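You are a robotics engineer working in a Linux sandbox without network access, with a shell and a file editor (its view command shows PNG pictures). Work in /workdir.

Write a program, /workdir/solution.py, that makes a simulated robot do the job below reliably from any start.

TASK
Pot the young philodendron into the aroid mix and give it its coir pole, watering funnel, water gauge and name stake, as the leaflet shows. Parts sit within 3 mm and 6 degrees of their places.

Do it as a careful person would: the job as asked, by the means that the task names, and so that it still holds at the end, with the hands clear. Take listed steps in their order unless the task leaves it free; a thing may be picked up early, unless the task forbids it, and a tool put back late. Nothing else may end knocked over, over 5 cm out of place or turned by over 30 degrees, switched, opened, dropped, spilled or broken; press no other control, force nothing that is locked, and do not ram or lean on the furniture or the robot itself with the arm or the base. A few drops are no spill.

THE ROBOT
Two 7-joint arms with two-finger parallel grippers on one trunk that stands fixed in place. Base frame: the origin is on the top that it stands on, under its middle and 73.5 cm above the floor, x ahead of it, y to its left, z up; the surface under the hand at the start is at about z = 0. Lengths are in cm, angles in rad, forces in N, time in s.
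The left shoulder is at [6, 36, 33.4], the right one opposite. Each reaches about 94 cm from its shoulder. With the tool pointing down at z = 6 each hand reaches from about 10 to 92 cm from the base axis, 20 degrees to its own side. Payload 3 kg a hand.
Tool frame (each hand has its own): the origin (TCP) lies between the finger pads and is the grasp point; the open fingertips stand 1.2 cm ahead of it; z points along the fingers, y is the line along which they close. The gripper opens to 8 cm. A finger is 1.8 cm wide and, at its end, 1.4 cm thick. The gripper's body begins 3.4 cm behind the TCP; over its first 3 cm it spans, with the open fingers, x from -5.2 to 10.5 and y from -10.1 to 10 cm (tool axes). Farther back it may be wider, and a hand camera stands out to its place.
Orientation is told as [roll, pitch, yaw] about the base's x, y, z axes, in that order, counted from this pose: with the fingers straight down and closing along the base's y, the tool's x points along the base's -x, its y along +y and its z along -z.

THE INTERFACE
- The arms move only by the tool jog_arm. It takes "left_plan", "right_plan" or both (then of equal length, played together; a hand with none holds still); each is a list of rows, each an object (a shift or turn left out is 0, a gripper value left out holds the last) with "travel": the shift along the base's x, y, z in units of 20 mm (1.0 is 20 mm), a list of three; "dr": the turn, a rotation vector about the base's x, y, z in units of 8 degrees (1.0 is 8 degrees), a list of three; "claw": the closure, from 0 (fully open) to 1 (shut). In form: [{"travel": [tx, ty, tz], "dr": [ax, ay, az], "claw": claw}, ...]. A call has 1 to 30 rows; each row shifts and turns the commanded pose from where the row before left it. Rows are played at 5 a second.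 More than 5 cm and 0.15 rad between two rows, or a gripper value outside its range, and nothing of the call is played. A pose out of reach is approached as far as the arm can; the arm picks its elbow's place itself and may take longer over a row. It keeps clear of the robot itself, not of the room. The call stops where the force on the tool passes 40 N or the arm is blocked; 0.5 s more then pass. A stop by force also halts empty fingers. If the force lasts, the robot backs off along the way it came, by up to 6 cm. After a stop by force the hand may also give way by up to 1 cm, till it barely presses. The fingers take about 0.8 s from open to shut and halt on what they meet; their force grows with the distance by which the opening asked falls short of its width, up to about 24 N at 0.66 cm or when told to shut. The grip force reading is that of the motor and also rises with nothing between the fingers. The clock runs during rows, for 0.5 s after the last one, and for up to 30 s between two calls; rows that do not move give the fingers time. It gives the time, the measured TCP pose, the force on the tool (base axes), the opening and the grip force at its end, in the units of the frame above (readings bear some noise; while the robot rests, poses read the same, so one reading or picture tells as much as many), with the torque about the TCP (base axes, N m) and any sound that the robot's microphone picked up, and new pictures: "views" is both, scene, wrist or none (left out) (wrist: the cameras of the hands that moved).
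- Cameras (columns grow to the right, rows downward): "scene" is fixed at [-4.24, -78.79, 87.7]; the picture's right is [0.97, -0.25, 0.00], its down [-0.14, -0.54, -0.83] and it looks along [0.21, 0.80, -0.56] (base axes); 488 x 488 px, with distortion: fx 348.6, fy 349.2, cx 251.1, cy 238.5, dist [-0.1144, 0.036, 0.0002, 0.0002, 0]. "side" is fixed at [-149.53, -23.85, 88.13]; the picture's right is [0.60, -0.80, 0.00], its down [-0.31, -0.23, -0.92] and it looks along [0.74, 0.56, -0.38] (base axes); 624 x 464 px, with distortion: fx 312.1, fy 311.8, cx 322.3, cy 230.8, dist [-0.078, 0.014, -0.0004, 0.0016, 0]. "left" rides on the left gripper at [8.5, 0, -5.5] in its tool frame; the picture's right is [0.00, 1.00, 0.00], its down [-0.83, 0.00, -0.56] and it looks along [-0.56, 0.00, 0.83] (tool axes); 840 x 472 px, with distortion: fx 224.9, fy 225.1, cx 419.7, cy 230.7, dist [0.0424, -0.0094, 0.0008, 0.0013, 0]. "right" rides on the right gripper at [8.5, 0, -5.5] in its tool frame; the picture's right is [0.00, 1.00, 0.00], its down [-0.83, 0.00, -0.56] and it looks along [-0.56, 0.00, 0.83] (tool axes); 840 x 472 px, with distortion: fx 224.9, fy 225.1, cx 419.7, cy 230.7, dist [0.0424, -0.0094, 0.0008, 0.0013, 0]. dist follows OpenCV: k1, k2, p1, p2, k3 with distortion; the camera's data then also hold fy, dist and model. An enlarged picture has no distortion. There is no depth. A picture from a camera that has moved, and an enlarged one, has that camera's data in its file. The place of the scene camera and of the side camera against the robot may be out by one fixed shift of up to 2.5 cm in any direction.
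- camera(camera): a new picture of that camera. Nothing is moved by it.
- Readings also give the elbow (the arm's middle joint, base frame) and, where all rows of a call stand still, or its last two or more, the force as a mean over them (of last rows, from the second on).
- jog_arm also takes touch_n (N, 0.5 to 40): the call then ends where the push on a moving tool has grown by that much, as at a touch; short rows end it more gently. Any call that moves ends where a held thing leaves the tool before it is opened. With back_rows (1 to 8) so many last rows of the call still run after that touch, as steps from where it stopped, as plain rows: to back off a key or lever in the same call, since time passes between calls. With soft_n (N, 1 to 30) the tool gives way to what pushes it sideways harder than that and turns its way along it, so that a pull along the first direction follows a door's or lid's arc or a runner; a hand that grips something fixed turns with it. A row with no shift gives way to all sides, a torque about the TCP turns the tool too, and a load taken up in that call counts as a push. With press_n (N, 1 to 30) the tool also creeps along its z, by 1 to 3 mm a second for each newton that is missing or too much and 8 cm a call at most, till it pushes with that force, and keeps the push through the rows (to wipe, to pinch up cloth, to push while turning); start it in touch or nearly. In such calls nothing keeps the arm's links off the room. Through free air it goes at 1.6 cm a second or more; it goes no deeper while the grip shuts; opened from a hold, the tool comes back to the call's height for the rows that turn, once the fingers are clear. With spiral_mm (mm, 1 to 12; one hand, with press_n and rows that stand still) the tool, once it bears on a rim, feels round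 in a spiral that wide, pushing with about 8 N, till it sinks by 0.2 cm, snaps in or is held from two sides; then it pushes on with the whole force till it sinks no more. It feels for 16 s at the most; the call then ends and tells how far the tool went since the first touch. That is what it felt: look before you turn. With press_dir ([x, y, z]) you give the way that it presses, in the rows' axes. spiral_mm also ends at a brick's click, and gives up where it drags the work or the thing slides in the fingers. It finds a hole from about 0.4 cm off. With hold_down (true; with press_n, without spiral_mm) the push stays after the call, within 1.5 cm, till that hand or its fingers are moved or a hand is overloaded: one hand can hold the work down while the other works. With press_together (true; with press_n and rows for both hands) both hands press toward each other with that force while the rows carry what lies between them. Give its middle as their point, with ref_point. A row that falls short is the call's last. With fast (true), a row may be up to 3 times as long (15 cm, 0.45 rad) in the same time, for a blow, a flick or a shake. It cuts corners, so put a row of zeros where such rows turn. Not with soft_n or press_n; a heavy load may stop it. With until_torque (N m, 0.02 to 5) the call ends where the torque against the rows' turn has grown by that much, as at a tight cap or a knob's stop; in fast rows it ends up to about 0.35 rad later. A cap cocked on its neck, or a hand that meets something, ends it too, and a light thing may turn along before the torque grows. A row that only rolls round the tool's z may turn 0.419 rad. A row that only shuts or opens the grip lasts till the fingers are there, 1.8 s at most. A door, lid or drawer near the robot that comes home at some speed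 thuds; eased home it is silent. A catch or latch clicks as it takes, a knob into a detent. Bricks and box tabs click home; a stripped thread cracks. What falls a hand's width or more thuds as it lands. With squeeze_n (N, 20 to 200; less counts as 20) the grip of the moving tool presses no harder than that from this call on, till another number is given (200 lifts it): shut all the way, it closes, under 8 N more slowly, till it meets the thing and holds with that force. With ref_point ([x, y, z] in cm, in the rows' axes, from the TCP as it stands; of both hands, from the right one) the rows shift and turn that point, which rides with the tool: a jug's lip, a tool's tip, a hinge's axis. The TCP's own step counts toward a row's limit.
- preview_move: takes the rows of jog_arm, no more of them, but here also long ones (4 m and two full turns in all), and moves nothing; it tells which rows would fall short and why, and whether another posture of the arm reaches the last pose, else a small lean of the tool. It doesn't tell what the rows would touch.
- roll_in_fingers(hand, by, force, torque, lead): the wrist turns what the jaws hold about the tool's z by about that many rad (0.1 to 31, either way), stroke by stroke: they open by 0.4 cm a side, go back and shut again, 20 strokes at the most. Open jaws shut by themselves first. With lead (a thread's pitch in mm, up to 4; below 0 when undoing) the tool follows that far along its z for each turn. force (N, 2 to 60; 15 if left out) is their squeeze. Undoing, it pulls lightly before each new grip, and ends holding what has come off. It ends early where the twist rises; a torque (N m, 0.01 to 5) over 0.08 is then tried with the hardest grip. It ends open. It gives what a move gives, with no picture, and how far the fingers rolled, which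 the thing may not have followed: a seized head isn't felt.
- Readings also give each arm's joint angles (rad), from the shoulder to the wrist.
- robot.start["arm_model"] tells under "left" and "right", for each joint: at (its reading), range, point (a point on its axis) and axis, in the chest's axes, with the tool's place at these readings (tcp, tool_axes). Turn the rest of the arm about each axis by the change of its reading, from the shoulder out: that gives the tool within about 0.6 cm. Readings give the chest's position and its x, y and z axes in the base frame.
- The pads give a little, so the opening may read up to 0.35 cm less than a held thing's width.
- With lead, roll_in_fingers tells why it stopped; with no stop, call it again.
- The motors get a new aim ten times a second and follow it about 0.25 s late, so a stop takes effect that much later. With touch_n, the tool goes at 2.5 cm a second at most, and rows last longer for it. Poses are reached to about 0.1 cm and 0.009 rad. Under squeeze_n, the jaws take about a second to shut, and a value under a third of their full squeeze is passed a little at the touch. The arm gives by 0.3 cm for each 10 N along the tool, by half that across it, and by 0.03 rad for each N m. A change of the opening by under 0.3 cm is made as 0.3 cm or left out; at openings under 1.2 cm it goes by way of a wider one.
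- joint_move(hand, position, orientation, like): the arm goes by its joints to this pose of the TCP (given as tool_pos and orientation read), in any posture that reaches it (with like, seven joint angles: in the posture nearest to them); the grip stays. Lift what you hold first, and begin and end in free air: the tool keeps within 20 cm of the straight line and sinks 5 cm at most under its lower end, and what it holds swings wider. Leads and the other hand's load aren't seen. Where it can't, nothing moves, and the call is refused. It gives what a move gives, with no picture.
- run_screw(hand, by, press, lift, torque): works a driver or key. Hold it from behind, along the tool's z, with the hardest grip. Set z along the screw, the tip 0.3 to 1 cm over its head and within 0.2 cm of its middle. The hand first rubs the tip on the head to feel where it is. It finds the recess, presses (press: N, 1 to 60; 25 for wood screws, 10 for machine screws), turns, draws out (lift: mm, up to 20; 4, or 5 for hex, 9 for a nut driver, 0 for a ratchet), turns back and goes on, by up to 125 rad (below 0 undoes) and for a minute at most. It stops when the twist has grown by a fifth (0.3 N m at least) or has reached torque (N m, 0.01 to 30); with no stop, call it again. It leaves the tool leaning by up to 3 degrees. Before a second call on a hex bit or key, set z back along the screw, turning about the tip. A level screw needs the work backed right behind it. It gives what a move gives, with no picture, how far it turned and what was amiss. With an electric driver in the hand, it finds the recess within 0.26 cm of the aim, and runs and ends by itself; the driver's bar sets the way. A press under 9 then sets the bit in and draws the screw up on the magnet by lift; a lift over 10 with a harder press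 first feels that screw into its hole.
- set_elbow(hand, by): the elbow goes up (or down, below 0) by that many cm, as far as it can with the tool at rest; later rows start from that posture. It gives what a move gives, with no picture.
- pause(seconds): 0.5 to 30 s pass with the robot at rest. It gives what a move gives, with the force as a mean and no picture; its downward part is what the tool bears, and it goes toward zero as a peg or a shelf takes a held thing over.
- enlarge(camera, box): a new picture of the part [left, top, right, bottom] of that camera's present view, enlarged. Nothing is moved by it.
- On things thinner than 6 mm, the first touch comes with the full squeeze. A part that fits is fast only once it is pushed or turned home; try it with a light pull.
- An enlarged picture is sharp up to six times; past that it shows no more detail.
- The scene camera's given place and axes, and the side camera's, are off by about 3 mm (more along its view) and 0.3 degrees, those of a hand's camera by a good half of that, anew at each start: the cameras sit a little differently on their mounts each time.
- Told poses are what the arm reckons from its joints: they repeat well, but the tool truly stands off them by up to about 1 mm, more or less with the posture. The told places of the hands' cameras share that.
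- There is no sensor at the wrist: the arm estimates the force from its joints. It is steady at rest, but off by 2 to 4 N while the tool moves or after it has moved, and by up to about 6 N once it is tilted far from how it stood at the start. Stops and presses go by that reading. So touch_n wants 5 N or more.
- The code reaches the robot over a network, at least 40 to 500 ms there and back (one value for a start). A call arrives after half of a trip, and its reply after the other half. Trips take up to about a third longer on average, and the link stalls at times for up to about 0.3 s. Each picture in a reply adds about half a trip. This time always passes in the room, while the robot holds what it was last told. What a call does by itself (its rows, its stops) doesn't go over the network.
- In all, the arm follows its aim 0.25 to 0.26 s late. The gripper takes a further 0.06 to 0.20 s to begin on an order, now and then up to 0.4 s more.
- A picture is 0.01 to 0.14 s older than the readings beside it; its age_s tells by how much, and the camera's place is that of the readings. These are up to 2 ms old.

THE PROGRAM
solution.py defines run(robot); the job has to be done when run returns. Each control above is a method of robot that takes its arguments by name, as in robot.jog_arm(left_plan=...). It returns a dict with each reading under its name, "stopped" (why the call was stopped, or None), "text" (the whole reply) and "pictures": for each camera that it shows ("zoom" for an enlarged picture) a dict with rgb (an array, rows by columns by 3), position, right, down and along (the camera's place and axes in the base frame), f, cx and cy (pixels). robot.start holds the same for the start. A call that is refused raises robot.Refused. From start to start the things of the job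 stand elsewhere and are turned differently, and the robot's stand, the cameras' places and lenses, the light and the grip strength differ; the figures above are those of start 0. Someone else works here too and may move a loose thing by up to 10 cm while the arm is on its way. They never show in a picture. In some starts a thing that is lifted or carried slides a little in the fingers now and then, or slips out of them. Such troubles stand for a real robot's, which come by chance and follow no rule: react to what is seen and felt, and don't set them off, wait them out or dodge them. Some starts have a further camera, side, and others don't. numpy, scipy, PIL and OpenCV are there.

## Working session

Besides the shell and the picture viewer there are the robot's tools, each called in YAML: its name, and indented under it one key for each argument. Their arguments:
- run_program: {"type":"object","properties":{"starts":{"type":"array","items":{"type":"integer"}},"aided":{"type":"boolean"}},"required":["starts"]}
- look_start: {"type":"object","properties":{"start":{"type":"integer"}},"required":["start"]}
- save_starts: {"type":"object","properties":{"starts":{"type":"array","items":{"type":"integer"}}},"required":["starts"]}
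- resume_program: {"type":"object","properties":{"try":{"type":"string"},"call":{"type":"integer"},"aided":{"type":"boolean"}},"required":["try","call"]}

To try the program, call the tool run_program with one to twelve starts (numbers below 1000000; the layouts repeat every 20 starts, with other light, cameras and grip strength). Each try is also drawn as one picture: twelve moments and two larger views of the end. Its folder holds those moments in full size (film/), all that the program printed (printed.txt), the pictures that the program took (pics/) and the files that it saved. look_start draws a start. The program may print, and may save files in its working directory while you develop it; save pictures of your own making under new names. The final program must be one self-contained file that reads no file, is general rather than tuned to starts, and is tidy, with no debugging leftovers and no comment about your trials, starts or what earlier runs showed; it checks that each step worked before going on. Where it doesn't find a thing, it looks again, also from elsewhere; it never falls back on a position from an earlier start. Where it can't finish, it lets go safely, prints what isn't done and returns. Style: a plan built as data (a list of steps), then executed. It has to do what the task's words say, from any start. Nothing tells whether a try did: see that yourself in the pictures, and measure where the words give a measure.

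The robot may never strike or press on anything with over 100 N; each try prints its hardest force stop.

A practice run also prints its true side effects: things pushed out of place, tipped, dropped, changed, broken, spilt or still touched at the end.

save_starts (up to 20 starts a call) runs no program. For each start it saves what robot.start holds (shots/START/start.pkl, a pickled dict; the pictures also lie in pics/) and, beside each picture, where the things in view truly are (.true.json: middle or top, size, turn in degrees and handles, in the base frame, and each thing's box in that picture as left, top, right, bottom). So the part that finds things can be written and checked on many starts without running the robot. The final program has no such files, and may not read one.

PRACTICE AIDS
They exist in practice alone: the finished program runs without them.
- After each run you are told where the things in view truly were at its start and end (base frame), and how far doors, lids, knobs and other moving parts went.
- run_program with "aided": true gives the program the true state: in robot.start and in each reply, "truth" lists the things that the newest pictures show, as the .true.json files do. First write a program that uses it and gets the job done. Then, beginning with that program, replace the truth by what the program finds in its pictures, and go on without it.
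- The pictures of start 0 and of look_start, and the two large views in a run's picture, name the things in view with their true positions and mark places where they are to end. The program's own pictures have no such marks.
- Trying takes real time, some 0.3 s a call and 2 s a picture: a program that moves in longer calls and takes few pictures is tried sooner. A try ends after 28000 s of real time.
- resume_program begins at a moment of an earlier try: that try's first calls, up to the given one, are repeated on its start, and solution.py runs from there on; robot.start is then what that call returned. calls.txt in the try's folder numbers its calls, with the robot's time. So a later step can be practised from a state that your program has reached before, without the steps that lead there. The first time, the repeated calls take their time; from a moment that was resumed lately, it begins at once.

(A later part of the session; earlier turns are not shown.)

```bash
cd /workdir; cat dev/src/4_hand.py
```

```text
# ---------------------------------------------------------------- the arms

class Arm:
    """Kinematics of one arm, for judging stances before going there."""

    LEAST_WRIST_BEND = 0.2

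    def __init__(self, model, chest):
        self.rest = np.array(model['at'])
        self.limits = np.array(model['range'])
        self.limits[5, 0] = max(self.limits[5, 0], self.LEAST_WRIST_BEND)
        self.points = moved(chest, np.array(model['point']))
        self.axes = np.array(model['axis']) @ chest[:3, :3].T
        tool = np.eye(4)
        tool[:3, :3] = np.array(model['tool_axes']).T
        tool[:3, 3] = model['tcp']
        self.tool = chest @ tool
        roll_sense = -np.sign(self.axes[6] @ self.tool[:3, 2])
        self.middle_yaw = roll_sense * self.limits[6].mean()

    def stances(self, poses, lean=0.0):
        """The stances of tool poses, each with the yaw that the wrist can take."""
        angles = Rotation.from_matrix((poses @ FINGERS_DOWN)[:, :3, :3]).as_euler('xyz')
        out = poses[:, :3, 3] - self.points[0]
        angles[:, 2] = wrapped(angles[:, 2], np.arctan2(out[:, 1], out[:, 0]) + self.middle_yaw + lean)
        return np.c_[poses[:, :3, 3], angles]

    def stance(self, tool, near):
        """The stance of a tool pose, with the wrist the same way round as in another stance."""
        stance = self.stances(tool[None])[0]
        stance[5] = wrapped(stance[5], near[5])
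        return stance

    def chain(self, joints):
        frame = np.tile(np.eye(4), (len(joints), 1, 1))
        points, axes = [], []
        for point, axis, turn in zip(self.points, self.axes, (joints - self.rest).T):
            points.append(frame[:, :3, :3] @ point + frame[:, :3, 3])
            axes.append(frame[:, :3, :3] @ axis)
            step = np.tile(np.eye(4), (len(joints), 1, 1))
            step[:, :3, :3] = Rotation.from_rotvec(np.outer(turn, axis)).as_matrix()
            step[:, :3, 3] = point - step[:, :3, :3] @ point
            frame = frame @ step
        return np.stack(points, 1), np.stack(axes, 1), frame @ self.tool

    def solve(self, stances):
        """The joints' places at each stance, and the least room left to a joint's limit."""
        first = self.stances(self.tool[None])
        joints = np.tile(self.rest, (len(stances), 1))
        ease = np.array([1, 1, 1, 0, 1, 0, 0]) * 0.3
        for share in np.minimum(1, np.arange(1, 19) / 10):
            goal = tool_poses(first + share * (stances - first))
            points, axes, tool = self.chain(joints)
            turn = Rotation.from_matrix(goal[:, :3, :3] @ tool[:, :3, :3].swapaxes(1, 2)).as_rotvec()
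            error = np.c_[(goal - tool)[:, :3, 3] / 30, turn]
            jacobian = np.concatenate([np.cross(axes, tool[:, None, :3, 3] - points) / 30, axes], 2)
            pull = (self.rest - joints) * ease
            wanted = error - np.einsum('nj,nji->ni', pull, jacobian)
            normal = jacobian.swapaxes(1, 2) @ jacobian + 1e-3 * np.eye(6)
            joints = joints + pull + (jacobian @ np.linalg.solve(normal, wanted[..., None]))[..., 0]
        room = np.minimum(joints - self.limits[:, 0], self.limits[:, 1] - joints).min(1)
        return points, np.where(np.linalg.norm(error, axis=1) < 0.02, room, -1.0)


def hand_boxes(opening):
    """The gripper as boxes in the tool's frame: fingers first."""
    boxes = []
    for side in (-1, 1):
        for inner, outer, back, front in ((0, 1.4, -0.5, 1.2), (0.9, 3.0, -3.4, -0.5)):
            low, high = sorted(side * (opening / 2 + y) for y in (inner, outer))
            boxes.append(((-0.9, low, back), (0.9, high, front)))
    return boxes + [((-2.1, -10.2, -10.3), (2.1, 10.2, -3.4)), ((-5.2, -1.6, -8.3), (-2.1, 1.6, -4.4)),
                    ((6.8, -1.6, -7.8), (10.5, 1.6, -3.8)), ((2.1, -1.2, -12.0), (8.5, 1.2, -7.8)),
                    ((-3.0, -9.5, -14.0), (3.0, 9.5, -12.0))]


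class Hand:
    """One gripper with its arm and its camera."""

    PAD_FACE = np.array([(0.84, 0, 1.09), (0.84, 0.946, 1.09), (0.84, 0.946, -0.42), (0.84, 0, -0.42)])
    SQUEEZE = 20
    FARTHEST_ACROSS = 42

    def __init__(self, robot, side):
        self.robot, self.side = robot, side
        self.reading = robot.start
        chest = np.eye(4)
        chest[:3, :3] = np.array(robot.start['chest axes']).T
        chest[:3, 3] = robot.start['chest position']
        self.arm = Arm(robot.start['arm_model'][side], chest)
        self.yaw = self.arm.stances(self.arm.tool[None])[0, 5]
        self.outward = 1 if side == 'left' else -1
        self.wide = robot.start['pictures'].get(side) or robot.camera(camera=side)['pictures'][side]
        self.lens = inverse(self.tool) @ camera_pose(self.wide)
        self.calibrated = False
        self.board_colour = np.log((120, 125, 105))
        self.load = self.as_taken = None
        self.out_of_reach = []

    @property
    def stance(self):
        stance = np.r_[self.reading[self.side + '_tool_pos'], self.reading[self.side + '_orientation']]
        stance[5] = wrapped(stance[5], self.yaw)
        return stance

    @property
    def tool(self):
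        return tool_poses(self.stance)[0]

    @property
    def width(self):
        return self.reading[self.side + '_gripper_width']

    @property
    def is_empty(self):
        return self.width < 0.2

    def balls(self, stances, opening):
        """Centres and radii of balls that cover hand and forearm, and the room in the joints and to the other hand."""
        tools = tool_poses(stances)
        skin = np.concatenate([lattice(low, high, 1.7) for low, high in hand_boxes(opening)])
        flange = np.array([(0, 0, z) for z in (-16.0, -19.0, -22.0)])
        joints, room = self.arm.solve(stances)
        links = [tools[:, :3, 3] - 20.7 * tools[:, :3, 2], joints[:, 5], joints[:, 3]]
        wrist = [links[0] + t * (links[1] - links[0]) for t in (0.5, 1)]
        forearm = [links[1] + t * (links[2] - links[1]) for t in np.linspace(0.1, 1, 8)]
        centres = np.concatenate([moved(tools, np.r_[skin, flange]), np.stack(wrist + forearm, 1)], 1)
        radii = np.r_[np.where(skin[:, 2] < -3, 0.1, 0), np.full(3, 5.2), np.full(10, 7.0)]
        across = (radii - self.outward * centres[..., 1]).max(1)
        for stance in self.out_of_reach:
            room[(np.abs(stances - stance) < (5, 5, 99, 0.4, 0.4, 0.4)).all(1)] = -1
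        return centres, radii, np.minimum(room, (self.FARTHEST_ACROSS - across) / 20)

    def jog(self, rows, **options):
        self.reading = self.robot.jog_arm(**{self.side + '_plan': rows}, **options)
        return self.reading['stopped']

    def glide(self, goal, pace=None, **options):
        """A straight move that starts and ends softly; gives the reason if it was stopped."""
        pace = pace or (2.2 if self.load else 3.2)
        start = self.stance
        change = goal - start
        count = max(np.linalg.norm(change[:3]) / pace, np.abs(change[3:]).sum() / 0.11)
        shares = np.minimum(1.0, 0.4 * np.arange(1, math.ceil(count) + 3))
        shares = np.cumsum(np.r_[0, np.minimum(shares, shares[::-1])]) if count > 1 else np.arange(2)
        path = start + np.outer(shares / shares[-1], change)
        tools = tool_poses(path)
        turns = Rotation.from_matrix(tools[1:, :3, :3] @ tools[:-1, :3, :3].swapaxes(1, 2)).as_rotvec()
        rows = [{'travel': (shift / 2).tolist(), 'dr': (turn / (8 * DEG)).tolist()}
                for shift, turn in zip(np.diff(path[:, :3], axis=0), turns)]
        for first in range(0, len(rows), 30):
            stopped = self.jog(rows[first:first + 30], **options)
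            self.yaw = path[min(first + 15, len(rows)), 5]
            self.yaw = self.stance[5]
            if stopped:
                return stopped
        if gulf(goal, self.stance) > 0.8:
            self.out_of_reach.append(goal)
            return 'it fell short of its goal'
        return None

    def move(self, goal, pace=None, **options):
        """A straight move that has to arrive."""
        stopped = gulf(goal, self.stance) > 0.03 and self.glide(goal, pace, **options)
        if stopped:
            raise Trouble(f'the {self.side} hand was stopped: {stopped}')

    def stir(self, radius=0.14, sink=0.25):
        """Two small circles while sinking a little, which ease a load past the edge of its hole."""
        turn = np.linspace(0, 2 * math.tau, 17)
        circles = np.c_[radius * np.cos(turn), radius * np.sin(turn), -sink * np.minimum(1, turn / 8)]
        steps = np.diff([(0, 0, 0), *circles, (0, 0, -sink)], axis=0)
        self.jog([{'travel': (step / 2).tolist()} for step in steps], touch_n=12)

    def settle(self):
        self.reading = self.robot.pause(seconds=0.5)

    def open(self, width):
        if abs(self.width - width) > 0.2:
            self.jog([{'claw': float(np.clip(1 - width / 8, 0, 1))}] * 2)

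    def grip(self, thing, grasp):
        """Shuts the fingers on a thing, which they bring to their middle."""
        at = inverse(self.tool) @ thing.at
        self.jog([{'claw': 1.0}] * 4, squeeze_n=self.SQUEEZE)
        at[1, 3] -= moved(at, np.array([grasp.grip.point]))[0, 1]
        self.as_taken = pose(yaw=-grasp.grip.twist * DEG) @ at
        self.load = Thing(thing.shape, self.as_taken)
        self.check_load()

    def release(self, opening):
        self.open(opening)
        self.load = None

    def loads(self):
        return [Thing(self.load.shape, self.tool @ self.load.at)] if self.load else []

    def check_load(self):
        if self.is_empty:
            self.load = None
            raise Trouble('the fingers are empty')

    def see_load(self):
        """Looks how the load now sits between the fingers, and gives how far it has slid down."""
        view = self.look(self.loads()[0].points)
        support, at = locate_held(view, self.load.shape, self.load.at)
        if support > 0.3:
            self.load.at = at if apart(at, self.as_taken) > self.load.shape.blur else self.as_taken
        return Thing(self.load.shape, self.tool @ self.as_taken).middle[2] - self.loads()[0].middle[2]

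    def frame(self, points):
        """The box in the camera's picture that takes in some points given in the tool's axes."""
        seen = moved(inverse(self.lens), points)
        flat = seen[:, :2] / np.maximum(seen[:, 2:], 0.5)
        out = np.minimum((flat ** 2).sum(1, keepdims=True), 5)
        k1, k2 = self.wide.get('dist', (0, 0))[:2]
        size = np.array(self.wide['rgb'].shape[1::-1])
        pixels = flat * (1 + k1 * out + k2 * out ** 2) * self.wide['f'] + (self.wide['cx'], self.wide['cy'])
        low, high = np.clip(pixels.min(0), 0, size) - 10, np.clip(pixels.max(0), 0, size) + 10
        half = np.maximum((high - low) / 2, (70, 40))
        half = np.minimum(np.maximum(half, half[::-1] * (1.3, 0.56)), size * (0.36, 0.5))
        middle = np.clip((low + high) / 2, half, size - half)
        return [int(value) for value in (*(middle - half), *(middle + half))]

    def look(self, points):
        """A picture, taken at rest and enlarged on some points."""
        self.settle()
        box = self.frame(moved(inverse(self.tool), points))
        return View(self.robot.enlarge(camera=self.side, box=box)['pictures']['zoom'], self)

    def calibrate(self):
        """Finds how the camera truly sits by the edges of the finger pads."""
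        self.open(6.0)
        face = self.PAD_FACE + (0, self.width / 2, 0)
        pads = Shape('pads', [Piece('pad', face * (1, side, 1), None) for side in (-1, 1)])
        view = self.look(moved(self.tool, pads.points * 1.1))
        view.hidden[:] = 0
        for side in (-1, 1):
            bumps = lattice((0.8, -0.4, -1), (0.9, 0.4, 1.6), 9) + (0, side * self.width / 2, 0)
            fill(view.hidden, view.pixels(moved(inverse(self.lens), bumps)), 1)
        fits = [fit_edges(view, pads, lambda values: inverse(self.lens @ nudge(values)), (*guess, 0, 0, 0),
                          [0.2] * 3 + [0.003] * 3, reach=0.4) for guess in itertools.product((0, -0.35, 0.35), repeat=3)]
        best = max(fits, key=lambda fit: fit.support)
        if best.support > 0.72:
            self.lens, self.calibrated = self.lens @ nudge(best.values), True
```

```bash
cd /workdir; cat dev/src/5_bench.py
```

```text
# ---------------------------------------------------------------- keeping clear

Grasp = namedtuple('Grasp', 'cost grip hold pick place')

# A move: the thing, the hand that takes it, the grasp, and the seat that it is put on.
Move = namedtuple('Move', 'thing hand grasp seat')

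HOVER = 6.0
TURNS = np.radians((0, 45, -45, 90, -90, 135, -135, 180))


def holds(thing, grip, floor):
    """A grip's tool poses in the thing's axes, by pitch and heading, and the cost of each.

    They are raised as far as the fingertips need to stay off the floor.
    """
    liked, least, most = grip.pitches
    pitches = np.arange(least, most + 1, 5)
    poses = np.array([[pose(*grip.point, 0, pitch * DEG, yaw * DEG) @ FINGERS_DOWN @ pose(z=-grip.ahead)
                       for yaw in grip.headings] for pitch in pitches])
    for row in poses:
        steepest = min(thing.at @ row, key=lambda tool: tool[2, 2])
        tips = moved(steepest, np.array([(-0.9, 0, 1.2), (0.9, 0, 1.2)]))
        row[:] = row @ pose(*steepest[2, :3] * max(0, floor + 0.05 - tips[:, 2].min()))
    cost = np.zeros(poses.shape[:2]) + np.abs(pitches - liked)[:, None] / 8
    points = moved(inverse(poses), thing.shape.skin()[::2])
    for opening, back in [(grip.width + 0.3, 0)] + [(grip.opening, back) for back in (0, 1.5, 3, 4.5)]:
        for low, high in hand_boxes(opening):
            cost[((points + (0, 0, back) > low) & (points + (0, 0, back) < high)).all(-1).any(-1)] = np.inf
    return poses, cost


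class Bench:
    """What stands where, and which ways are free."""

    NEAREST_EASEL = 18.3

    def __init__(self):
        self.board = self.leaflet = None
        self.fitted = {}
        self.loose = []

    @property
    def planter(self):
        return self.fitted['planter']

    @property
    def level(self):
        return self.board.at[2, 3]

    def on_board(self, points, margin=0.0):
        return (np.abs((points - self.board.at[:3, 3]) @ self.board.at[:3, :2]) < BOARD.points[-1, :2] - margin).all(-1)

    def floor(self, points):
        return self.level - BOARD_THICKNESS * ~self.on_board(points)

    def top(self):
        """Points all over the board or, till that is found, over the top in front of the robot."""
        at = self.board.at if self.board else pose(33, yaw=90 * DEG)
        return moved(at, lattice(BOARD.points[0], BOARD.points[-1], 2.0))

    def things(self):
        return [*self.fitted.values(), *self.loose]

    def shift(self, thing, at):
        """Gives a thing a new pose; what is seated on it goes along."""
        change, thing.at = at @ inverse(thing.at), at
        for other in self.things():
            if other.seat and other.seat.base is thing:
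                self.shift(other, change @ other.at)

    def remove(self, thing):
        self.loose = [other for other in self.loose if other is not thing]
        self.fitted = {name: other for name, other in self.fitted.items() if other is not thing}

    def on_top(self, at):
        """A pose on the board or the table, as a seat."""
        return Seat(self.board, inverse(self.board.at) @ at, 0.0)

    def stops(self, thing, ways):
        """Seats in the open where a thing can be put down, turned in one of some ways, to be taken anew."""
        spots = moved(self.board.at, np.mgrid[-36:37:3, -7:3:3, :1].reshape(3, -1).T)
        others = np.concatenate([other.columns() for other in self.things() if other is not thing])
        room = (np.linalg.norm(spots[:, None, :2] - others[:, :2], axis=2) - others[:, 3]).min(1)
        merit = np.minimum(room, 12) - 0.08 * np.linalg.norm(spots - thing.middle, axis=1)
        places = []
        for _ in range(3):
            places.append(spots[merit.argmax()])
            merit[np.linalg.norm(spots - places[-1], axis=1) < 9] = -np.inf
        return [self.on_top(grounded(thing.shape, pose(*(place - Thing(thing.shape, at).middle)) @ at, self.level))
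                for at in ways for place in places]

    def stands(self, thing):
        """Stops that leave a thing standing or, if it is upside down, at least on its side.

        A thing may be let go at a lean from which it rocks to there by itself.
        """
        shape = thing.shape
        if shape is STAKE:
            return [Seat(holder, IN_HOLDER @ pose(yaw=turn), HOLDER_DEPTH) for holder in self.loose
                    for turn in (0, math.pi) if holder.shape is HOLDER and thing.fallen]
        if tilt(thing.at) > 150 * DEG:
            return self.stops(thing, [pose(pitch=112 * DEG, yaw=turn) for turn in TURNS])
        axis = np.cross(thing.at[:3, 2], (0, 0, 1))
        axis /= np.linalg.norm(axis) + 1e-9
        ways = []
        for lean in sorted({0, shape.rocks * thing.fallen}):
            risen = nudge([0, 0, 0, *axis * (tilt(thing.at) - lean * DEG)]) @ thing.at
            ways += [pose(yaw=turn) @ risen for turn in (TURNS if lean or not shape.is_round else [0])]
        return self.stops(thing, ways)

    def beds(self, thing):
        """Stops that leave a lying thing as it lies, but turned."""
        return self.stops(thing, [pose(yaw=turn) @ thing.at for turn in TURNS if 10 * DEG < tilt(thing.at) < 150 * DEG])

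    def easel_gaps(self, points):
        """How far points are from the leaflet's easel; till its ends have been seen, it runs all along the board."""
        at = self.leaflet.at if self.leaflet else self.board.at @ pose(y=self.NEAREST_EASEL, z=-BOARD_THICKNESS)
        along, behind, up = np.moveaxis(moved(inverse(at), points), -1, 0)
        slope = up * math.cos(LEAFLET_SLOPE) - behind * math.sin(LEAFLET_SLOPE)
        beside = np.abs(along) - LEAFLET.points[-1, 0] if self.leaflet else -np.inf
        return np.maximum(np.maximum(slope, up - LEAFLET.points[-1, 2]), beside) - 0.5

    def clearance(self, centres, radii, skip=None, ample=3.0):
        """For each row of balls, the least gap to the things and the easel, or else what counts as ample."""
        if not self.board:
            return (centres[..., 2] - radii).min(1) - LEAFLET.points[-1, 2]
        gaps = np.minimum(self.easel_gaps(centres) - radii, ample)
        x, y, z = np.moveaxis(centres, -1, 0)
        for thing in self.things():
            if thing is not skip:
                columns = thing.columns()
                middle = columns.mean(0)
                extent = (np.linalg.norm(columns[:, :2] - middle[:2], axis=1) + columns[:, 3]).max() + radii + ample
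                near = (z < columns[:, 2].max() + radii + ample) & ((x - middle[0]) ** 2 + (y - middle[1]) ** 2 < extent ** 2)
                offsets = (centres[near][:, None] - columns[:, :3]).astype(np.float32)
                out = np.maximum(np.hypot(offsets[..., 0], offsets[..., 1]) - columns[:, 3].astype(np.float32), 0)
                reach = np.hypot(out, np.maximum(offsets[..., 2], 0)).min(1)
                gaps[near] = np.minimum(gaps[near], reach - radii[near.nonzero()[1]])
        return gaps.min(1)

    def strain(self, hand, stances, opening, skip=None):
        """How tight each stance is: 0 with room all round, infinite where it can't be taken."""
        centres, radii, room = hand.balls(stances, opening)
        gap = self.clearance(centres, radii, skip)
        low = (centres[..., 2] - radii - self.floor(centres)).min(1)
        tight = (3 - gap) ** 2 + 20 * np.maximum(0, 0.9 - gap) ** 2 + 100 * np.maximum(0, 0.25 - room) ** 2
        return np.where((gap > 0.1) & (low > 0.03) & (room > 0.03), tight, np.inf)

    def judge(self, hand, tools, cost, opening, skip):
        """The stance for each tool pose, by the better way round for the wrist, and its strain.

        The hand has to be able to come to the stance along its fingers, and to rise from it.
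        """
        poses = tools.reshape(-1, 4, 4)
        slant = np.abs(poses[:, 2, 1])
        worthwhile = (-poses[:, 2, 2] > math.cos(76 * DEG)) & (slant < 0.5) & np.isfinite(cost.ravel())
        poses = np.where(worthwhile[:, None, None], poses, FINGERS_DOWN)
        stances = hand.arm.stances(poses)
        strains = np.full(len(poses), np.inf)
        for lean in (0, 35 * DEG, -35 * DEG):
            other = hand.arm.stances(poses, lean)
            rows = np.flatnonzero(worthwhile & ((np.abs(other[:, 5] - stances[:, 5]) > 1) | (lean == 0)))
            if len(rows):
                strain = self.strain(hand, other[rows], opening, skip)
                for back, up in ((HOVER, 0), (HOVER / 2, 0), (HOVER / 2, 6)):
                    live = np.flatnonzero(np.isfinite(strain))
                    way = raised(backed(other[rows[live]], back), up)
                    strain[live[np.isinf(self.strain(hand, way, opening, skip))]] = np.inf
                better = rows[strain < strains[rows]]
                stances[better], strains[rows] = other[better], np.minimum(strain, strains[rows])
        return stances.reshape(*cost.shape, 6), (strains + 12 * slant).reshape(cost.shape)

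    def picks(self, hand, thing):
        """For each grip: its tool poses in the thing's axes, and the stance and cost of taking the thing so."""
        picks = []
        for rank, grip in enumerate(thing.shape.rescues if thing.fallen else thing.shape.grips):
            poses, cost = holds(thing, grip, self.floor(thing.middle))
            stances, strain = self.judge(hand, thing.at @ poses, cost, grip.opening, thing)
            picks.append((grip, poses, stances, cost + strain + 6 * rank))
        return picks

    def grasp(self, hand, thing, picks, seat):
        """The best of the picks that also lets the hand put the thing on a seat, or None."""
        options = []
        for grip, poses, takes, at_take in picks:
            usable = np.isfinite(at_take).any(1, keepdims=True) if thing.shape.is_round else np.isfinite(at_take)
            if not usable.any():
                continue
            usable = np.where(usable, np.zeros(at_take.shape), np.inf)
            places, at_place = self.judge(hand, seat.at @ poses, usable, grip.release, thing)
            swing = np.abs(takes[:, :, None, 5] - places[:, None, :, 5])
            total = at_take[:, :, None] + (at_place + 0.1 * np.abs(places[..., 5]))[:, None] + 0.3 * swing
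            if not thing.shape.is_round:
                total += np.where(np.eye(len(grip.headings)), 0, np.inf)
            for p, i, j in np.argwhere(np.isfinite(total)):
                options.append(Grasp(total[p, i, j], grip, poses[p, i], takes[p, i], places[p, j]))
        return min(options, key=lambda option: option.cost, default=None)

    def moves(self, hands, things, seats):
        """For each seat that one of some things can be taken to, the best move there."""
        picks = functools.cache(self.picks)
        for seat in seats:
            options = [(0.1 * apart(thing.at, seat.at) + 8 * (hand.outward * (thing.middle - self.planter.middle)[1] < 0),
                        thing, hand) for thing in things for hand in hands]
            best, least = None, np.inf
            for bother, thing, hand in sorted(options, key=lambda option: option[0]):
                grasp = bother + 2 < least and self.grasp(hand, thing, picks(hand, thing), seat)
                if grasp and bother + grasp.cost < least:
                    best, least = Move(thing, hand, grasp, seat), bother + grasp.cost
            if best:
                yield best

    def next_move(self, hands, things, seat):
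        """Straight to the seat if a thing is ready for that; else to a stand, or to a bed that leads to one."""
        def leads_on(move):
            bench, thing = copy.copy(self), Thing(move.thing.shape, move.seat.at)
            bench.remove(move.thing)
            return any(bench.moves(hands, [thing], bench.stands(thing)))

        return next(itertools.chain(
            self.moves(hands, [thing for thing in things if not thing.fallen], [seat]),
            (move for thing in things for move in self.moves(hands, [thing], self.stands(thing))),
            (move for thing in things for move in self.moves(hands, [thing], self.beds(thing)) if leads_on(move)),
        ), None)

    def shove(self, hands, thing):
        """The hand, with its first and last stance, whose shut fingertips best push a thing into the open, or None."""
        columns, middle, floor = thing.columns(), thing.middle, self.floor(thing.middle)
        balls = np.c_[columns[:, :2], columns[:, 2] - columns[:, 3]]
        options = []
        for bearing in heading(thing.at) + np.radians(ANY_HEADING):
            way = np.array([math.cos(bearing), math.sin(bearing), 0])
            shifts = np.arange(21)[:, None] * way
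            room = self.clearance(balls + shifts[:, None], columns[:, 3], thing, ample=9)
            free = (room > min(room[0], 0.5) - 0.4) & (self.floor(middle + shifts) == floor) & self.on_board(middle + shifts, -9)
            gain = (room - room[0]) * np.minimum.accumulate(free) - 0.1 * np.arange(len(room))
            rolling = thing.shape.is_round * np.linalg.norm(np.cross(way, thing.at[:3, 2] * (1, 1, 0)))
            if gain.max() > 0.5:
                options.append((gain.max() * (1 - 0.6 * rolling), (bearing, way, gain.argmax())))
        for _, (bearing, way, far) in by_score(options):
            start = middle + way * (((balls - middle) @ way - columns[:, 3]).min() - 2.2)
            end = middle + way * (((thing.points - middle) @ way).min() - 1.2 + far)
            line = np.linspace(start, end, 4)
            line[:, 2] = max(self.floor(line + aside).max() for aside in lattice((-2, -2, 0), (2, 2, 0), 9)) + 1.6
            lifts = (0, 0.6 * (middle[2] - floor))
            ways = np.array(list(itertools.product(lifts, np.radians(range(-60, 61, 20)), np.radians(range(0, 360, 30)))))
            tools = np.array([pose(*line[0] + (0, 0, lift), 0, pitch, bearing + turn) for lift, pitch, turn in ways])
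            awkward = 2 * ways[:, 0] + np.abs(ways[:, 1]) + 3 * np.abs(np.sin(2 * ways[:, 2]))
            best, least = None, np.inf
            for hand in hands:
                stances, cost = self.judge(hand, tools @ FINGERS_DOWN, awkward, 0, None)
                for step in line[1:] - line[0]:
                    live = np.isfinite(cost)
                    cost[live] += self.strain(hand, stances[live] + (*step, 0, 0, 0), 0, thing) / 3
                i = (cost + awkward).argmin()
                if cost[i] + awkward[i] < least:
                    best, least = (hand, stances[i], stances[i] + (*end - start, 0, 0, 0)), cost[i] + awkward[i]
            if best:
                return best
        return None

    def route(self, hand, goal):
        """Stances that lead up, across and down to a goal, no higher and no farther round than need be."""
        start = hand.stance
        between = (start + goal) / 2
        out = np.r_[between[:2] - hand.arm.points[0, :2], 0, 0, 0, 0]
        out /= np.linalg.norm(out)
        upright = between * (1, 1, 1, 0, 0, 1)
        best, most = None, -np.inf
        for via in (between, upright, between + 8 * out, upright + 8 * out, upright + 16 * out, upright - 8 * out):
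            across = np.r_[np.linspace(start, via, 13), np.linspace(via, goal, 13)[1:]]
            across[:, 2] = max(start[2], goal[2])
            across[:, 2] += self.headroom(hand, across)
            room = hand.balls(across, hand.width)[2]
            room = (room - np.minimum(0, np.linspace(room[0], room[-1], len(room)))).min()
            if room > most + 0.02:
                best, most = [across[0], across[12], across[-1], goal], room
                if via is between:
                    del best[1]
            if most > 0.04:
                break
        return best

    def headroom(self, hand, stances):
        """How much higher a row of stances has to be to pass over everything, with the hand's load."""
        centres, radii, _ = hand.balls(stances, hand.width)
        if hand.load:
            carried = moved(tool_poses(stances) @ hand.load.at, hand.load.shape.points[::3])
            centres, radii = np.concatenate([centres, carried], 1), np.r_[radii, np.full(carried.shape[1], 0.7)]
        last, wanted = len(stances) - 1, None
        for extra in np.arange(0, 40, 1.5):
            gaps = self.clearance(centres + (0, 0, extra), radii)
            if self.board:
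                gaps = np.minimum(gaps, (centres[..., 2] + extra - radii).min(1) - self.level)
            if wanted is None:
                wanted = np.clip(np.interp(range(last + 1), (0, 3, last - 3, last), (gaps[0], 2.5, 2.5, gaps[-1])), 1, 2.5)
            if (gaps > wanted - 0.01).all():
                break
        return extra
```

```bash
cd /workdir; cat dev/src/6_scout.py
```

```text
# ---------------------------------------------------------------- finding the things

SURE_NEAR, SURE_AFAR, BEYOND_DOUBT = 0.17, 0.235, 0.36
LOOSE_SHAPES = (PLANT, POLE, FUNNEL, REST, HOLDER, GAUGE)


def doubt(shift=0.4, height=0.03, lean=0.0, turn=0.1):
    """How far a pose may be out, along and about the base's axes."""
    return shift, shift, height, lean, lean, turn


def usual_doubt(thing):
    if thing.shape is PLANTER or thing.shape is HOLDER:
        return doubt(turn=0.03)
    if thing.is_sunk:
        return doubt(0.15, turn=0.05)
    return doubt(height=0.2, lean=0.1) if thing.fallen and thing.shape.is_soft else doubt()


def confirm(view, shape, at, spread, reach=0.35):
    """Refines a pose and gives it with a measure of how sure it is that the shape is there."""
    support, at = locate(view, shape, at, spread, reach)
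    return support * math.sqrt(max(0, view.match(shape, at, 0.1)[0])), at


def stake_in(view, holder):
    """How sure it is that the stake stands in its holder, where it may lean to either side."""
    return max(confirm(view, STAKE.above(HOLDER_DEPTH), holder.at @ IN_HOLDER @ pose(roll=lean),
                       doubt(0.1, lean=0.04, turn=0.03))[0] for lean in (0, -0.05, 0.05))


class Scout:
    """Takes the hands about, one at a time, and keeps the bench's record true by their cameras.

    Places are for the left hand and mirrored for the right; stations are counted from the planter.
    """

    PARKED = (38, 56, 38)
    OVERVIEWS = ((46, 8, 36), (54, 24, 40), (36, 24, 40))
    SEARCH_STATIONS = ((17, 23, 31), (0, 33, 30), (22, 12, 38), (-6, 16, 38))
    REVIEW_STATIONS = ((5, 20, 44), (14, 16, 44), (0, 28, 40))

    def __init__(self, robot):
        self.hands = [Hand(robot, side) for side in ('left', 'right')]
        self.bench = Bench()
        self.stations = deque(self.SEARCH_STATIONS)

    def park(self, hand):
        goal = np.r_[np.multiply(self.PARKED, (1, hand.outward, 1)), 0, 0, 0]
        if gulf(goal, hand.stance) > 1:
            for stance in self.bench.route(hand, goal):
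                hand.move(stance)

    def travel(self, hand, goal):
        for other in self.hands:
            if other is not hand:
                self.park(other)
        for stance in self.bench.route(hand, goal):
            hand.move(stance)

    def look(self, hand, points):
        view = hand.look(points)
        view.cover(self.bench.fitted.values()).learn_board_colour(self.bench.top())
        return view

    def look_down(self, hand, place, area):
        """A picture of an area from a place, with the camera looking straight down."""
        stance = np.r_[place, 0, math.acos(hand.lens[2, 2]), 0]
        while self.bench.board and self.bench.strain(hand, stance[None], 8)[0] > 0.5 and stance[2] < 50:
            stance = raised(stance, 3)
        self.travel(hand, stance)
        if not hand.calibrated:
            hand.calibrate()
        hand.open(8)
        return self.look(hand, area)

    def overviews(self, hands):
        """Pictures of the whole bench."""
        for x, y, z in self.OVERVIEWS:
            for hand in hands:
                yield self.look_down(hand, (x, y * hand.outward, z), lattice((10, -70, 0), (70, 70, 0), 99))

    def round_trip(self, stations, hands, area):
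        """Pictures from stations round the planter; area(hand) gives the points to take in."""
        for ahead, aside, height in stations:
            for hand in hands:
                x, y = self.bench.planter.at[:2, 3]
                yield self.look_down(hand, (x + ahead, y + aside * hand.outward, height), area(hand))

    def find_planter(self):
        bench = self.bench
        for view in self.overviews(self.hands):
            for spot in view.spots(*PLANTER.mark, BOARD_THICKNESS)[:4]:
                at = next(search(view, PLANTER, spot, BOARD_THICKNESS))[1]
                sure, at = confirm(view, PLANTER, at, doubt())
                if sure > SURE_NEAR:
                    bench.shift(bench.fitted.setdefault('planter', Thing(PLANTER, at)), at)
                    if not bench.board:
                        at = view.match(BOARD, at, 6.0)[1]
                        bench.board = Thing(BOARD, locate(view, BOARD, at, doubt(1.0, 0, turn=0.25), 1.5)[1])
                    self.take_stock(view)
                    return
        raise Hopeless('the planter was not found')

    def find_leaflet(self, view):
        """Places the leaflet behind the board, if a picture shows a corner of its foot."""
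        guesses = [self.bench.board.at @ pose(aside, 19.5, -BOARD_THICKNESS) for aside in range(-12, 13, 2)]
        sure, at = by_score(confirm(view, LEAFLET, guess, doubt(1.5, 0, turn=0.05), 1.5) for guess in guesses)[0]
        if sure > SURE_AFAR and view.shows(moved(at, LEAFLET.points[::2] * (1.1, 1, 1))):
            self.bench.leaflet = Thing(LEAFLET, at)

    def identify(self, view, shape, spot, fallen):
        """How sure it is that a shape stands, or lies, at a spot of a picture, and its pose there."""
        trials = by_score(search(view, shape, spot, self.bench.level, fallen))
        if not self.bench.on_board(Thing(shape, trials[0][1]).middle):
            trials = search(view, shape, spot, self.bench.level - BOARD_THICKNESS, fallen)
        sure, at = by_score(confirm(view, shape, at, usual_doubt(Thing(shape, at))) if score > 0.16 else (0.0, at)
                            for score, at in trials)[0]
        if fallen:
            return sure - 0.04, at
        if shape.falls and SURE_AFAR < sure < BEYOND_DOUBT:
            return by_score([(sure, at), self.identify(view, shape, spot, True)])[0]
        return sure, at

    def spot(self, view, shape, fallen=False):
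        """The things of a shape that a picture shows on the bench, standing or fallen."""
        bench, found = self.bench, []
        for spot in view.spots(*shape.mark, bench.level)[:8]:
            point = view.ray(spot, bench.level + 2)
            if bench.on_board(point, -14 if shape.grips else 1) and view.shows(point[None]):
                sure, at = self.identify(view, shape, spot, fallen)
                thing = Thing(shape, at)
                if sure > SURE_AFAR and (not thing.fallen or view.shows(thing.points) > 0.75):
                    found.append(thing)
                    view = view.cover([thing])
        return found

    def take_stock(self, view, wanted=None):
        """Brings the list of loose things up to date, and gives those of the wanted shape that show."""
        def missing(shape, things):
            there = sum(thing.shape is shape for thing in [*things, *bench.fitted.values()])
            return there < max(1, sum(step.shape is shape for step in PLAN))

        bench, seen = self.bench, []
        view = view.cover([Thing(PLANTER_TOP, bench.planter.at)] + [part for part in bench.fitted.values() if part.seat])
        if not bench.leaflet:
            self.find_leaflet(view)
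        for shape in LOOSE_SHAPES:
            seen += self.spot(view.cover(seen), shape) if missing(shape, seen) else []
        for holder in [thing for thing in seen if thing.shape is HOLDER and missing(STAKE, seen)]:
            if holder.at[:3, 0] @ bench.board.at[:3, 0] < 0:
                holder.at = holder.at @ pose(yaw=math.pi)
            if stake_in(view, holder) > SURE_AFAR:
                seen.append(Thing(STAKE, holder.at @ IN_HOLDER, Seat(holder, IN_HOLDER, HOLDER_DEPTH)))
        if wanted and missing(wanted, seen):
            seen += self.spot(view.cover(seen), wanted, fallen=True)
        view = view.cover(seen)
        hidden = [old for old in bench.loose if view.shows(old.points) < 0.7 or not old.shape.grips]
        bench.loose = list(seen)
        for old in hidden:
            if missing(old.shape, bench.loose) and all(apart(old.at, new.at) > 3 for new in seen if new.shape is old.shape):
                bench.loose.append(old)
        return [thing for thing in seen if thing.shape is wanted]

    def find(self, shape):
        """Loose things of a shape, freshly seen; it looks first on the side where one last was."""
        def own_side(hand):
            return lattice((-18, -2, 0), (25, 48, 0), 99) * (1, hand.outward, 1) + middle * (1, 1, 0)

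        middle = self.bench.planter.middle
        last = [thing.middle[1] - middle[1] for thing in self.bench.loose if thing.shape is shape]
        hands = sorted(self.hands, key=lambda hand: -hand.outward * np.mean(last) if last else abs(hand.stance[1]))
        for view in self.round_trip(self.stations, hands, own_side):
            found = self.take_stock(view, shape)
            if found:
                return found
        raise Hopeless(f'no {shape.name} was found')

    def recognise(self, view, thing, spread=None):
        """Corrects a thing's pose by a picture, and tells whether it is there."""
        shape, eye = thing.showing, view.camera[:3, 3]
        others = [other for other in self.bench.things() if other.is_sunk and other is not thing]
        view = view.cover([other for other in others if other.hides(thing, eye)] + view.hand.loads())
        guesses = [thing.seat.at, thing.at] if thing.is_sunk else [thing.at, view.match(shape, thing.at, 1.2)[1]]
        guesses += [thing.at @ pose(yaw=turn) for turn in (-0.1, 0.1, -0.2, 0.2) if thing.shape is PLANT]
        sure, at = 0.0, thing.at
        for guess in guesses:
            trial = confirm(view, shape, guess, spread or usual_doubt(thing))
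            sure, at = trial if trial[0] > sure + 0.02 else (sure, at)
        if sure > SURE_NEAR:
            self.bench.shift(thing, at)
        return sure > SURE_NEAR

    def sight(self, hand, thing, spread=None):
        """Looks at a thing from where the hand is. What stands in the holder is placed by that."""
        if thing.is_sunk and thing.seat.base.shape is HOLDER:
            holder = thing.seat.base
            view = self.look(hand, np.r_[thing.points, holder.points])
            return self.recognise(view, holder) and stake_in(view, holder) > SURE_NEAR
        return self.recognise(self.look(hand, moved(thing.at, thing.showing.points)), thing, spread)

    def review(self, parts):
        """Looks from all sides till some parts have been seen on their seats, and forgets those that aren't.

        A part that bears another one counts as seen with it.
        """
        def area(_):
            return np.concatenate([thing.points for thing in self.bench.fitted.values()])

        for view in self.round_trip(self.REVIEW_STATIONS, sorted(self.hands, key=lambda h: abs(h.stance[1])), area):
            if not self.recognise(view, self.bench.planter):
                self.find_planter()
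                continue
            for part in parts[::-1]:
                if part in parts and self.recognise(view, part, doubt(0.2, 0.05, 0.01, 0.05)):
                    while part in parts:
                        parts.remove(part)
                        part = part.seat.base
            if not parts:
                return
        for part in parts:
            self.bench.remove(part)
```

```bash
cd /workdir; cat dev/src/7_job.py dev/src/x_spy.py dev/src/x_cfg.py dev/src/x_drop.py
```

```text
# ---------------------------------------------------------------- doing the steps

class Job:
    """Carries out the steps of the plan and checks each of them."""

    TRIES = 12
    OVER = 3.2
    MOST_SLIDE = 1.4

    def __init__(self, robot):
        self.scout = Scout(robot)
        self.bench = self.scout.bench
        self.way_back = None

    def is_done(self, step):
        return step.part in self.bench.fitted and self.bench.fitted[step.part].misfit() < 1

    def do(self, step):
        for _ in range(self.TRIES):
            if self.is_done(step):
                return
            if step.base not in self.bench.fitted:
                raise Hopeless(f'the {step.base} is not in its place')
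            seat = Seat(self.bench.fitted[step.base], step.offset, step.depth)
            try:
                things = [self.bench.fitted[step.part]] if step.part in self.bench.fitted else self.scout.find(step.shape)
                move = self.bench.next_move(self.scout.hands, things, seat)
                if move:
                    self.carry(move, step.part)
                else:
                    self.shove(things)
            except Trouble as trouble:
                print(f'{step.part}: {trouble}')
                self.recover(step, seat)
        if not self.is_done(step):
            raise Hopeless(f'the {step.part} could not be fitted')

    def recover(self, step, seat):
        """After a failed try: frees the hands and, if it happened at the planter, looks how that stands."""
        near = any(math.dist(hand.stance[:2], seat.at[:2, 3]) < 9 for hand in self.scout.hands)
        self.let_go()
        self.scout.stations.rotate(-1)
        if near:
            self.scout.review([self.bench.fitted.setdefault(step.part, Thing(step.shape, seat.at, seat))])

    def shove(self, things):
        """Pushes one of some things, which no hand can take where they are, into the open."""
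        for thing in things:
            push = not thing.is_sunk and self.bench.shove(self.scout.hands, thing)
            if push:
                hand, start, end = push
                hand.open(0)
                self.scout.travel(hand, raised(start, HOVER))
                hand.move(start, 1.0, touch_n=8)
                hand.glide(end, 1.0, touch_n=10)
                hand.move(hand.stance + (start - end) / gulf(start, end))
                hand.move(raised(hand.stance, HOVER), 1.0)
                self.bench.remove(thing)
                return
        raise Trouble('no hand can take it there')

    def carry(self, move, name):
        thing, hand, grasp, seat = move
        self.take(hand, thing, grasp)
        self.put(hand, seat, grasp.place)
        part = Thing(thing.shape, hand.tool @ hand.load.at, seat)
        hand.release(grasp.grip.release)
        hand.move(backed(hand.stance, HOVER), 1.0)
        if seat.base not in self.bench.fitted.values():
            self.bench.loose.append(part)
            return
        self.bench.fitted[name] = part
        if not self.scout.sight(hand, part, doubt(0.3, 0.1, 0.03, 0.075)):
            raise Trouble('it does not show in its place')
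        if self.bench.fitted[name].misfit() < 1 and part.shape.is_round:
            part.at = seat.at

    def take(self, hand, thing, grasp):
        """Comes to a thing along the fingers, looking on the way, grips it and lifts it."""
        if not hand.calibrated and not any(hand.calibrated for _ in self.scout.overviews([hand])):
            print(f'The {hand.side} camera is used as it is said to sit.')
        self.scout.travel(hand, backed(grasp.pick, HOVER))
        hand.open(grasp.grip.opening)
        for back in (HOVER / 2, 0) if thing.fallen else (HOVER / 2, 0, 0):
            if not self.scout.sight(hand, thing):
                raise Trouble('it is no longer where it was')
            pick = hand.arm.stance(thing.at @ grasp.hold, grasp.pick)
            if gulf(pick, grasp.pick) > 1.5:
                raise Trouble('it has been moved')
            if hand.glide(backed(pick, back), 1.0, touch_n=8) and gulf(pick, hand.stance) > 0.4:
                raise Trouble('something is in the way of the fingers')
        if thing not in self.bench.fitted.values():
            self.way_back = thing.seat or self.bench.on_top(thing.at), pick, grasp.grip.release
        self.bench.remove(thing)
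        hand.grip(thing, grasp)
        hand.move(raised(hand.stance, 3.5), 1.0)
        hand.check_load()
        if hand.see_load() > self.MOST_SLIDE:
            raise Trouble('it has slid to the fingertips')

    def put(self, hand, seat, near):
        """Carries the load over a seat, looks at both and lowers it home; near is about the stance for that."""
        def home():
            goal = seat.at
            if hand.load.shape.is_round:
                goal = goal @ pose(yaw=heading(inverse(goal) @ tool_poses(near)[0] @ hand.load.at))
            return hand.arm.stance(goal @ inverse(hand.load.at), near)

        spots = np.mgrid[-0.6:0.61:0.03, -0.6:0.61:0.03].reshape(2, -1).T
        chance = (1 + (spots ** 2).sum(1) / 0.2 ** 2) ** -2
        aside = 3.5 * (seat.base.shape is POLE) * np.array([math.cos(near[5]), math.sin(near[5]), 0, 0, 0, 0])
        for _ in range(4):
            self.scout.travel(hand, raised(home(), seat.depth + self.OVER) + aside)
            hand.check_load()
            if seat.depth and not self.scout.sight(hand, seat.base):
                raise Trouble(f'the {seat.base.shape.name} is not where it was')
            hand.see_load()
            hand.move(raised(home(), seat.depth + self.OVER), 1.0)
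            for _ in range(4):
                gap = self.lower(hand, home() + np.r_[spots[chance.argmax()], 0, 0, 0, 0], seat.depth)
                if gap < max(0.7, 0.4 * seat.depth):
                    return
                if abs(gap - seat.depth) > 0.6:
                    break
                missed = (hand.loads()[0].at - seat.at)[:2, 3]
                chance *= 1 - 0.85 * np.exp(-0.5 * ((spots - missed) ** 2).sum(1) / 0.14 ** 2)
            hand.move(raised(hand.stance, self.OVER), 0.8)
        raise Trouble('it does not go home')

    @staticmethod
    def lower(hand, home, depth):
        """Lowers the load till it bears, and gives how far that is short of home."""
        hand.move(raised(home, depth + 0.6), 1.0)
        hand.settle()
        hand.move(raised(home, depth + 0.6))
        hand.glide(raised(hand.stance, -depth - 1.3), 0.18, touch_n=6)
        gap = hand.stance[2] - home[2]
        if gap > 0.25:
            on_edge = depth > 0 and abs(gap - depth) < 0.5
            if on_edge:
                hand.stir()
            hand.glide(raised(hand.stance, -gap - 0.6), 0.18, touch_n=6 if on_edge else 9)
        hand.check_load()
        return hand.stance[2] - home[2]

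    def let_go(self):
        """Puts a load back where it came from, or else down on what is under it, and draws the hand back."""
        for hand in self.scout.hands:
            hand.settle()
            if hand.load and not hand.is_empty:
                seat, near, opening = self.way_back
                try:
                    if gulf(hand.stance, raised(near, 2)) < 2:
                        hand.glide(near, 0.25, touch_n=6)
                    else:
                        self.put(hand, seat, near)
                except Trouble:
                    hand.glide(raised(hand.stance, -hand.stance[2]), 0.4, touch_n=6)
                self.bench.loose += hand.loads()
                hand.release(opening)
            hand.load = None
            if self.bench.board and self.bench.strain(hand, hand.stance[None], hand.width)[0] > 0:
                hand.glide(backed(hand.stance, HOVER), 1.0, touch_n=12)

    def execute(self, plan):
        self.scout.find_planter()
        for step in plan:
            self.do(step)
        self.scout.review([self.bench.fitted[step.part] for step in plan])
        for step in plan:
            self.do(step)

    def withdraw(self):
        self.let_go()
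        for hand in self.scout.hands:
            self.scout.park(hand)


def run(robot):
    job = Job(robot)
    for stage in (lambda: job.execute(PLAN), job.withdraw):
        try:
            stage()
        except (Hopeless, Trouble, robot.Refused) as reason:
            print(f'Stopped: {reason}.')
    undone = [step.part for step in PLAN if not job.is_done(step)]
    print(f'Not fitted: {", ".join(undone)}.' if undone else 'All parts are in their places.')


# ================================================================ DEV ONLY
import pickle, time, traceback
NAMES = {'planter': ('planter', (0, 0, 5.5)), 'philodendron': ('philodendron', (-0.33, -1.83, 7.6)),
         'water gauge': ('gauge', (0, 0, 3.9)), 'name stake': ('stake', (0, 0, 3.55)),
         'pole section': ('pole', (0, 0, 4.5)), 'funnel': ('funnel', (0, 0, 2.4)), 'board': ('board', (0, 0, 0.9))}
LOG = open('log.txt', 'w')
def log(*a):
    print('[%d p%d]' % (SPY.calls, SPY.n), *a, file=LOG, flush=True)
np.set_printoptions(precision=2, suppress=True, linewidth=200)


class Spy:
    def __init__(self, robot):
        self.robot = robot; self.start = robot.start; self.Refused = robot.Refused
        self.truth = list(robot.start.get('truth', [])); self.tag = ''; self.n = 0; self.last = robot.start; self.calls = 0
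        self.hands = {}
    def __getattr__(self, name):
        def call(**kw):
            out = getattr(self.robot, name)(**kw)
            self.calls += 1
            side = 'left' if 'left_plan' in kw or kw.get('hand') == 'left' else 'right'
            if name in ('jog_arm', 'joint_move'):
                log(name[:3], side[0], len(kw.get(side + '_plan', [])), np.array(out[side + '_tool_pos']), (np.array(out[side + '_orientation']) / DEG).round(1), 'w', out[side + '_gripper_width'], 'F', out[side + '_force'], (out.get('stopped') or '')[:75])
            for line in out['text'].split('\n'):
                if line.startswith('heard'): log('   >>', line[:150])
            if 'left_tool_pos' in out: self.last = out
            if out.get('pictures'):
                self.truth = out.get('truth', [])
                for c, pic in out['pictures'].items():
                    self.n += 1
                    f = 'd%03d_%s' % (self.n, self.tag)
                    cv2.imwrite(f + '.png', pic['rgb'][..., ::-1])
                    meta = {k: v for k, v in pic.items() if k != 'rgb'}
                    h = self.hands.get(kw.get('camera'))
                    pickle.dump(dict(meta=meta, truth=self.truth, side=kw.get('camera'), box=kw.get('box'),
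                                     hand=h and dict(mount=h.lens, correction=np.eye(4), board_colour=h.board_colour, load=h.load and (h.load.shape.name, h.load.at)),
                                     bench=self.bench.board and [(t.shape.name, t.at, t.seat and t.seat.depth, t in self.bench.fitted.values()) for t in self.bench.things() + [self.bench.board] if t],
                                     reading={k: v for k, v in self.last.items() if k not in ('pictures', 'truth', 'arm_model')}), open(f + '.pkl', 'wb'))
            return out
        return call
    def error(self, shape, at):
        if shape.name not in NAMES or not self.truth: return ''
        key, c = NAMES[shape.name]
        centre = moved(at, np.array([c]))[0]
        found = [t for t in self.truth if key in t['name']]
        if not found: return 'no truth'
        t = min(found, key=lambda t: np.linalg.norm(centre - t['centre']))
        return 'err %s tilt %.1f/%s' % (centre - t['centre'], tilt(at) / DEG, t['tilt']) + ('' if shape.is_round else ' yaw %.1f/%s' % (heading(at) / DEG, t['yaw']))


def wrap(owner, name, before=None, after=None):
    old = getattr(owner, name) if not isinstance(owner, dict) else owner[name]
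    def new(*a, **k):
        if before: before(*a, **k)
        t0 = time.process_time()
        out = old(*a, **k)
        if after: after(out, time.process_time() - t0, *a, **k)
        return out
    if isinstance(owner, dict): owner[name] = new
    else: setattr(owner, name, new)


def tag(text): SPY.tag = text
def short(shape): return NAMES.get(shape.name, (shape.name.split()[-1],))[0]
wrap(Scout, '__init__', after=lambda o, t, s, r: (SPY.hands.update({h.side: h for h in s.hands}), setattr(SPY, 'bench', s.bench)))
wrap(Scout, 'look_down', before=lambda s, h, *a: tag('survey_' + h.side))
wrap(Hand, 'calibrate', before=lambda h: tag('pads_' + h.side), after=lambda o, t, h: (tag('survey_' + h.side), log('calibrated', h.calibrated, h.lens[:3, 3])))
wrap(Scout, 'find_planter', after=lambda o, t, s: log('planter', SPY.error(PLANTER, s.bench.planter.at), 'board', SPY.error(BOARD, s.bench.board.at)))
wrap(Scout, 'take_stock', after=lambda o, t, s, *a: log('stock %.1fs' % t, *['\n      %s %s %s' % (short(x.shape), x.middle, SPY.error(x.shape, x.at)) for x in s.bench.loose]))
wrap(Scout, 'sight', before=lambda s, h, th, *a, **k: tag(('base_' if h.load else 'sight_') + short(th.shape)))
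wrap(Scout, 'recognise', after=lambda o, t, s, v, th, *a, **k: log('SIGHT', short(th.shape), o, th.at[:3, 3], SPY.error(th.shape, th.at), 'misfit %.2f' % th.misfit() if th.seat else ''))
wrap(Scout, 'review', before=lambda s, p: log('REVIEW', len(p)))
wrap(globals(), 'confirm', after=lambda o, t, v, sh, *a, **k: log('    confirm', sh.name, '%.2f' % o[0], o[1][:3, 3], 'tilt %.0f' % (tilt(o[1]) / DEG)))
wrap(globals(), 'locate_held', after=lambda o, t, v, sh, at, *a, **k: log('    held fit %.2f' % o[0], 'foot', (o[1] - at)[:3, 3], 'swing %.1f' % (tilt(inverse(at) @ o[1]) / DEG), 'before', SPY.error(sh, v.hand.tool @ at)))
wrap(Hand, 'see_load', before=lambda h, *a, **k: tag('held_' + short(h.load.shape)), after=lambda o, t, h, *a, **k: h.load and log('HELD slid %.2f' % o, SPY.error(h.load.shape, h.tool @ h.load.at)))
wrap(Job, 'lower', after=lambda o, t, h, home, d: log('LOWER', short(h.load.shape), 'gap %.2f' % o, (h.stance - home)[:2]))
Job.lower = staticmethod(Job.lower)
def _grasp(m):
    o = m.grasp; th = m.thing
    return '%s %s tilt %.0f at %s grip %d %s %s -> %s %s %s' % (m.hand.side, short(th.shape), tilt(th.at) / DEG, th.middle, (th.shape.grips + th.shape.rescues).index(o.grip), o.pick[:3].round(), (o.pick[3:] / DEG).round(), short(m.seat.base.shape) + '%.0f' % (tilt(m.seat.at) / DEG), o.place[:3].round(), (o.place[3:] / DEG).round())
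wrap(Bench, 'next_move', after=lambda o, t, *a: log('GRASP %.0fs' % t, o and _grasp(o)))
wrap(Bench, 'shove', after=lambda o, t, b, hs, th: log('SHOVE %.0fs' % t, short(th.shape), th.middle, o and (o[0].side, o[1][:3], (o[1][3:] / DEG).round(), o[2][:3])))
_print = print
def print(*a, **k):
    if 'file' not in k: log('PRINT', *a); a = ('[%d p%d]' % (SPY.calls, SPY.n),) + a
    _print(*a, **k)
_run = run
def run(robot):
    global SPY
    SPY = Spy(robot)
    try: _run(SPY)
    finally: print('t', SPY.last['time'], 'cpu %.0f' % time.process_time())

DROP_PARTS = ['philodendron', 'water gauge', 'name stake', 'third pole section', 'funnel']
SKIP = []
SEED = 'a'


# ---- practice drops (dev only)
import random
DROP = DROP_PARTS.copy()
_glide, _carry, _do = Hand.glide, Job.carry, Job.do
def carry(self, move, name):
    global CURRENT
    CURRENT = name
    return _carry(self, move, name)
def glide(self, goal, pace=None, **options):
    start = self.stance
    if self.load and CURRENT in DROP and np.linalg.norm((goal - start)[:2]) > 6:
        DROP.remove(CURRENT)
        rnd = random.Random(repr(SPY.start['left_tool_pos']) + CURRENT + SEED)
        way = goal - start
        n = np.linalg.norm(way[:2]); centre = SPY.bench.planter.at[:2, 3]
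        far = [t for t in np.linspace(0.05, 1, 20) if np.linalg.norm((start + t * way)[:2] - centre) > 11] or [0.05]
        t = rnd.choice(far)
        _glide(self, start + way * max(0.0, t - 4 / n), pace)
        step = (way[:3] / n * 1.0).tolist()
        self.jog([{'travel': step}, {'travel': step, 'claw': max(0, 1 - (self.width + 1.2) / 8)}, {'travel': step}, {'travel': step}, {'travel': step}])
        self.jog([{'claw': 1.0}] * 2)
        print('DEV dropped', CURRENT, self.stance[:3])
        return 'the held thing left the tool'
    return _glide(self, goal, pace, **options)
def do(self, step):
    if step.part in SKIP: return
    try: _do(self, step)
    except Hopeless as e: print('HOPELESS', step.part, e); self.let_go(); SKIP.append(step.part)
Hand.glide, Job.carry, Job.do = glide, carry, do
_review = Scout.review
def execute(self, plan):
    self.scout.find_planter()
    for step in plan: self.do(step)
Job.execute = execute
```

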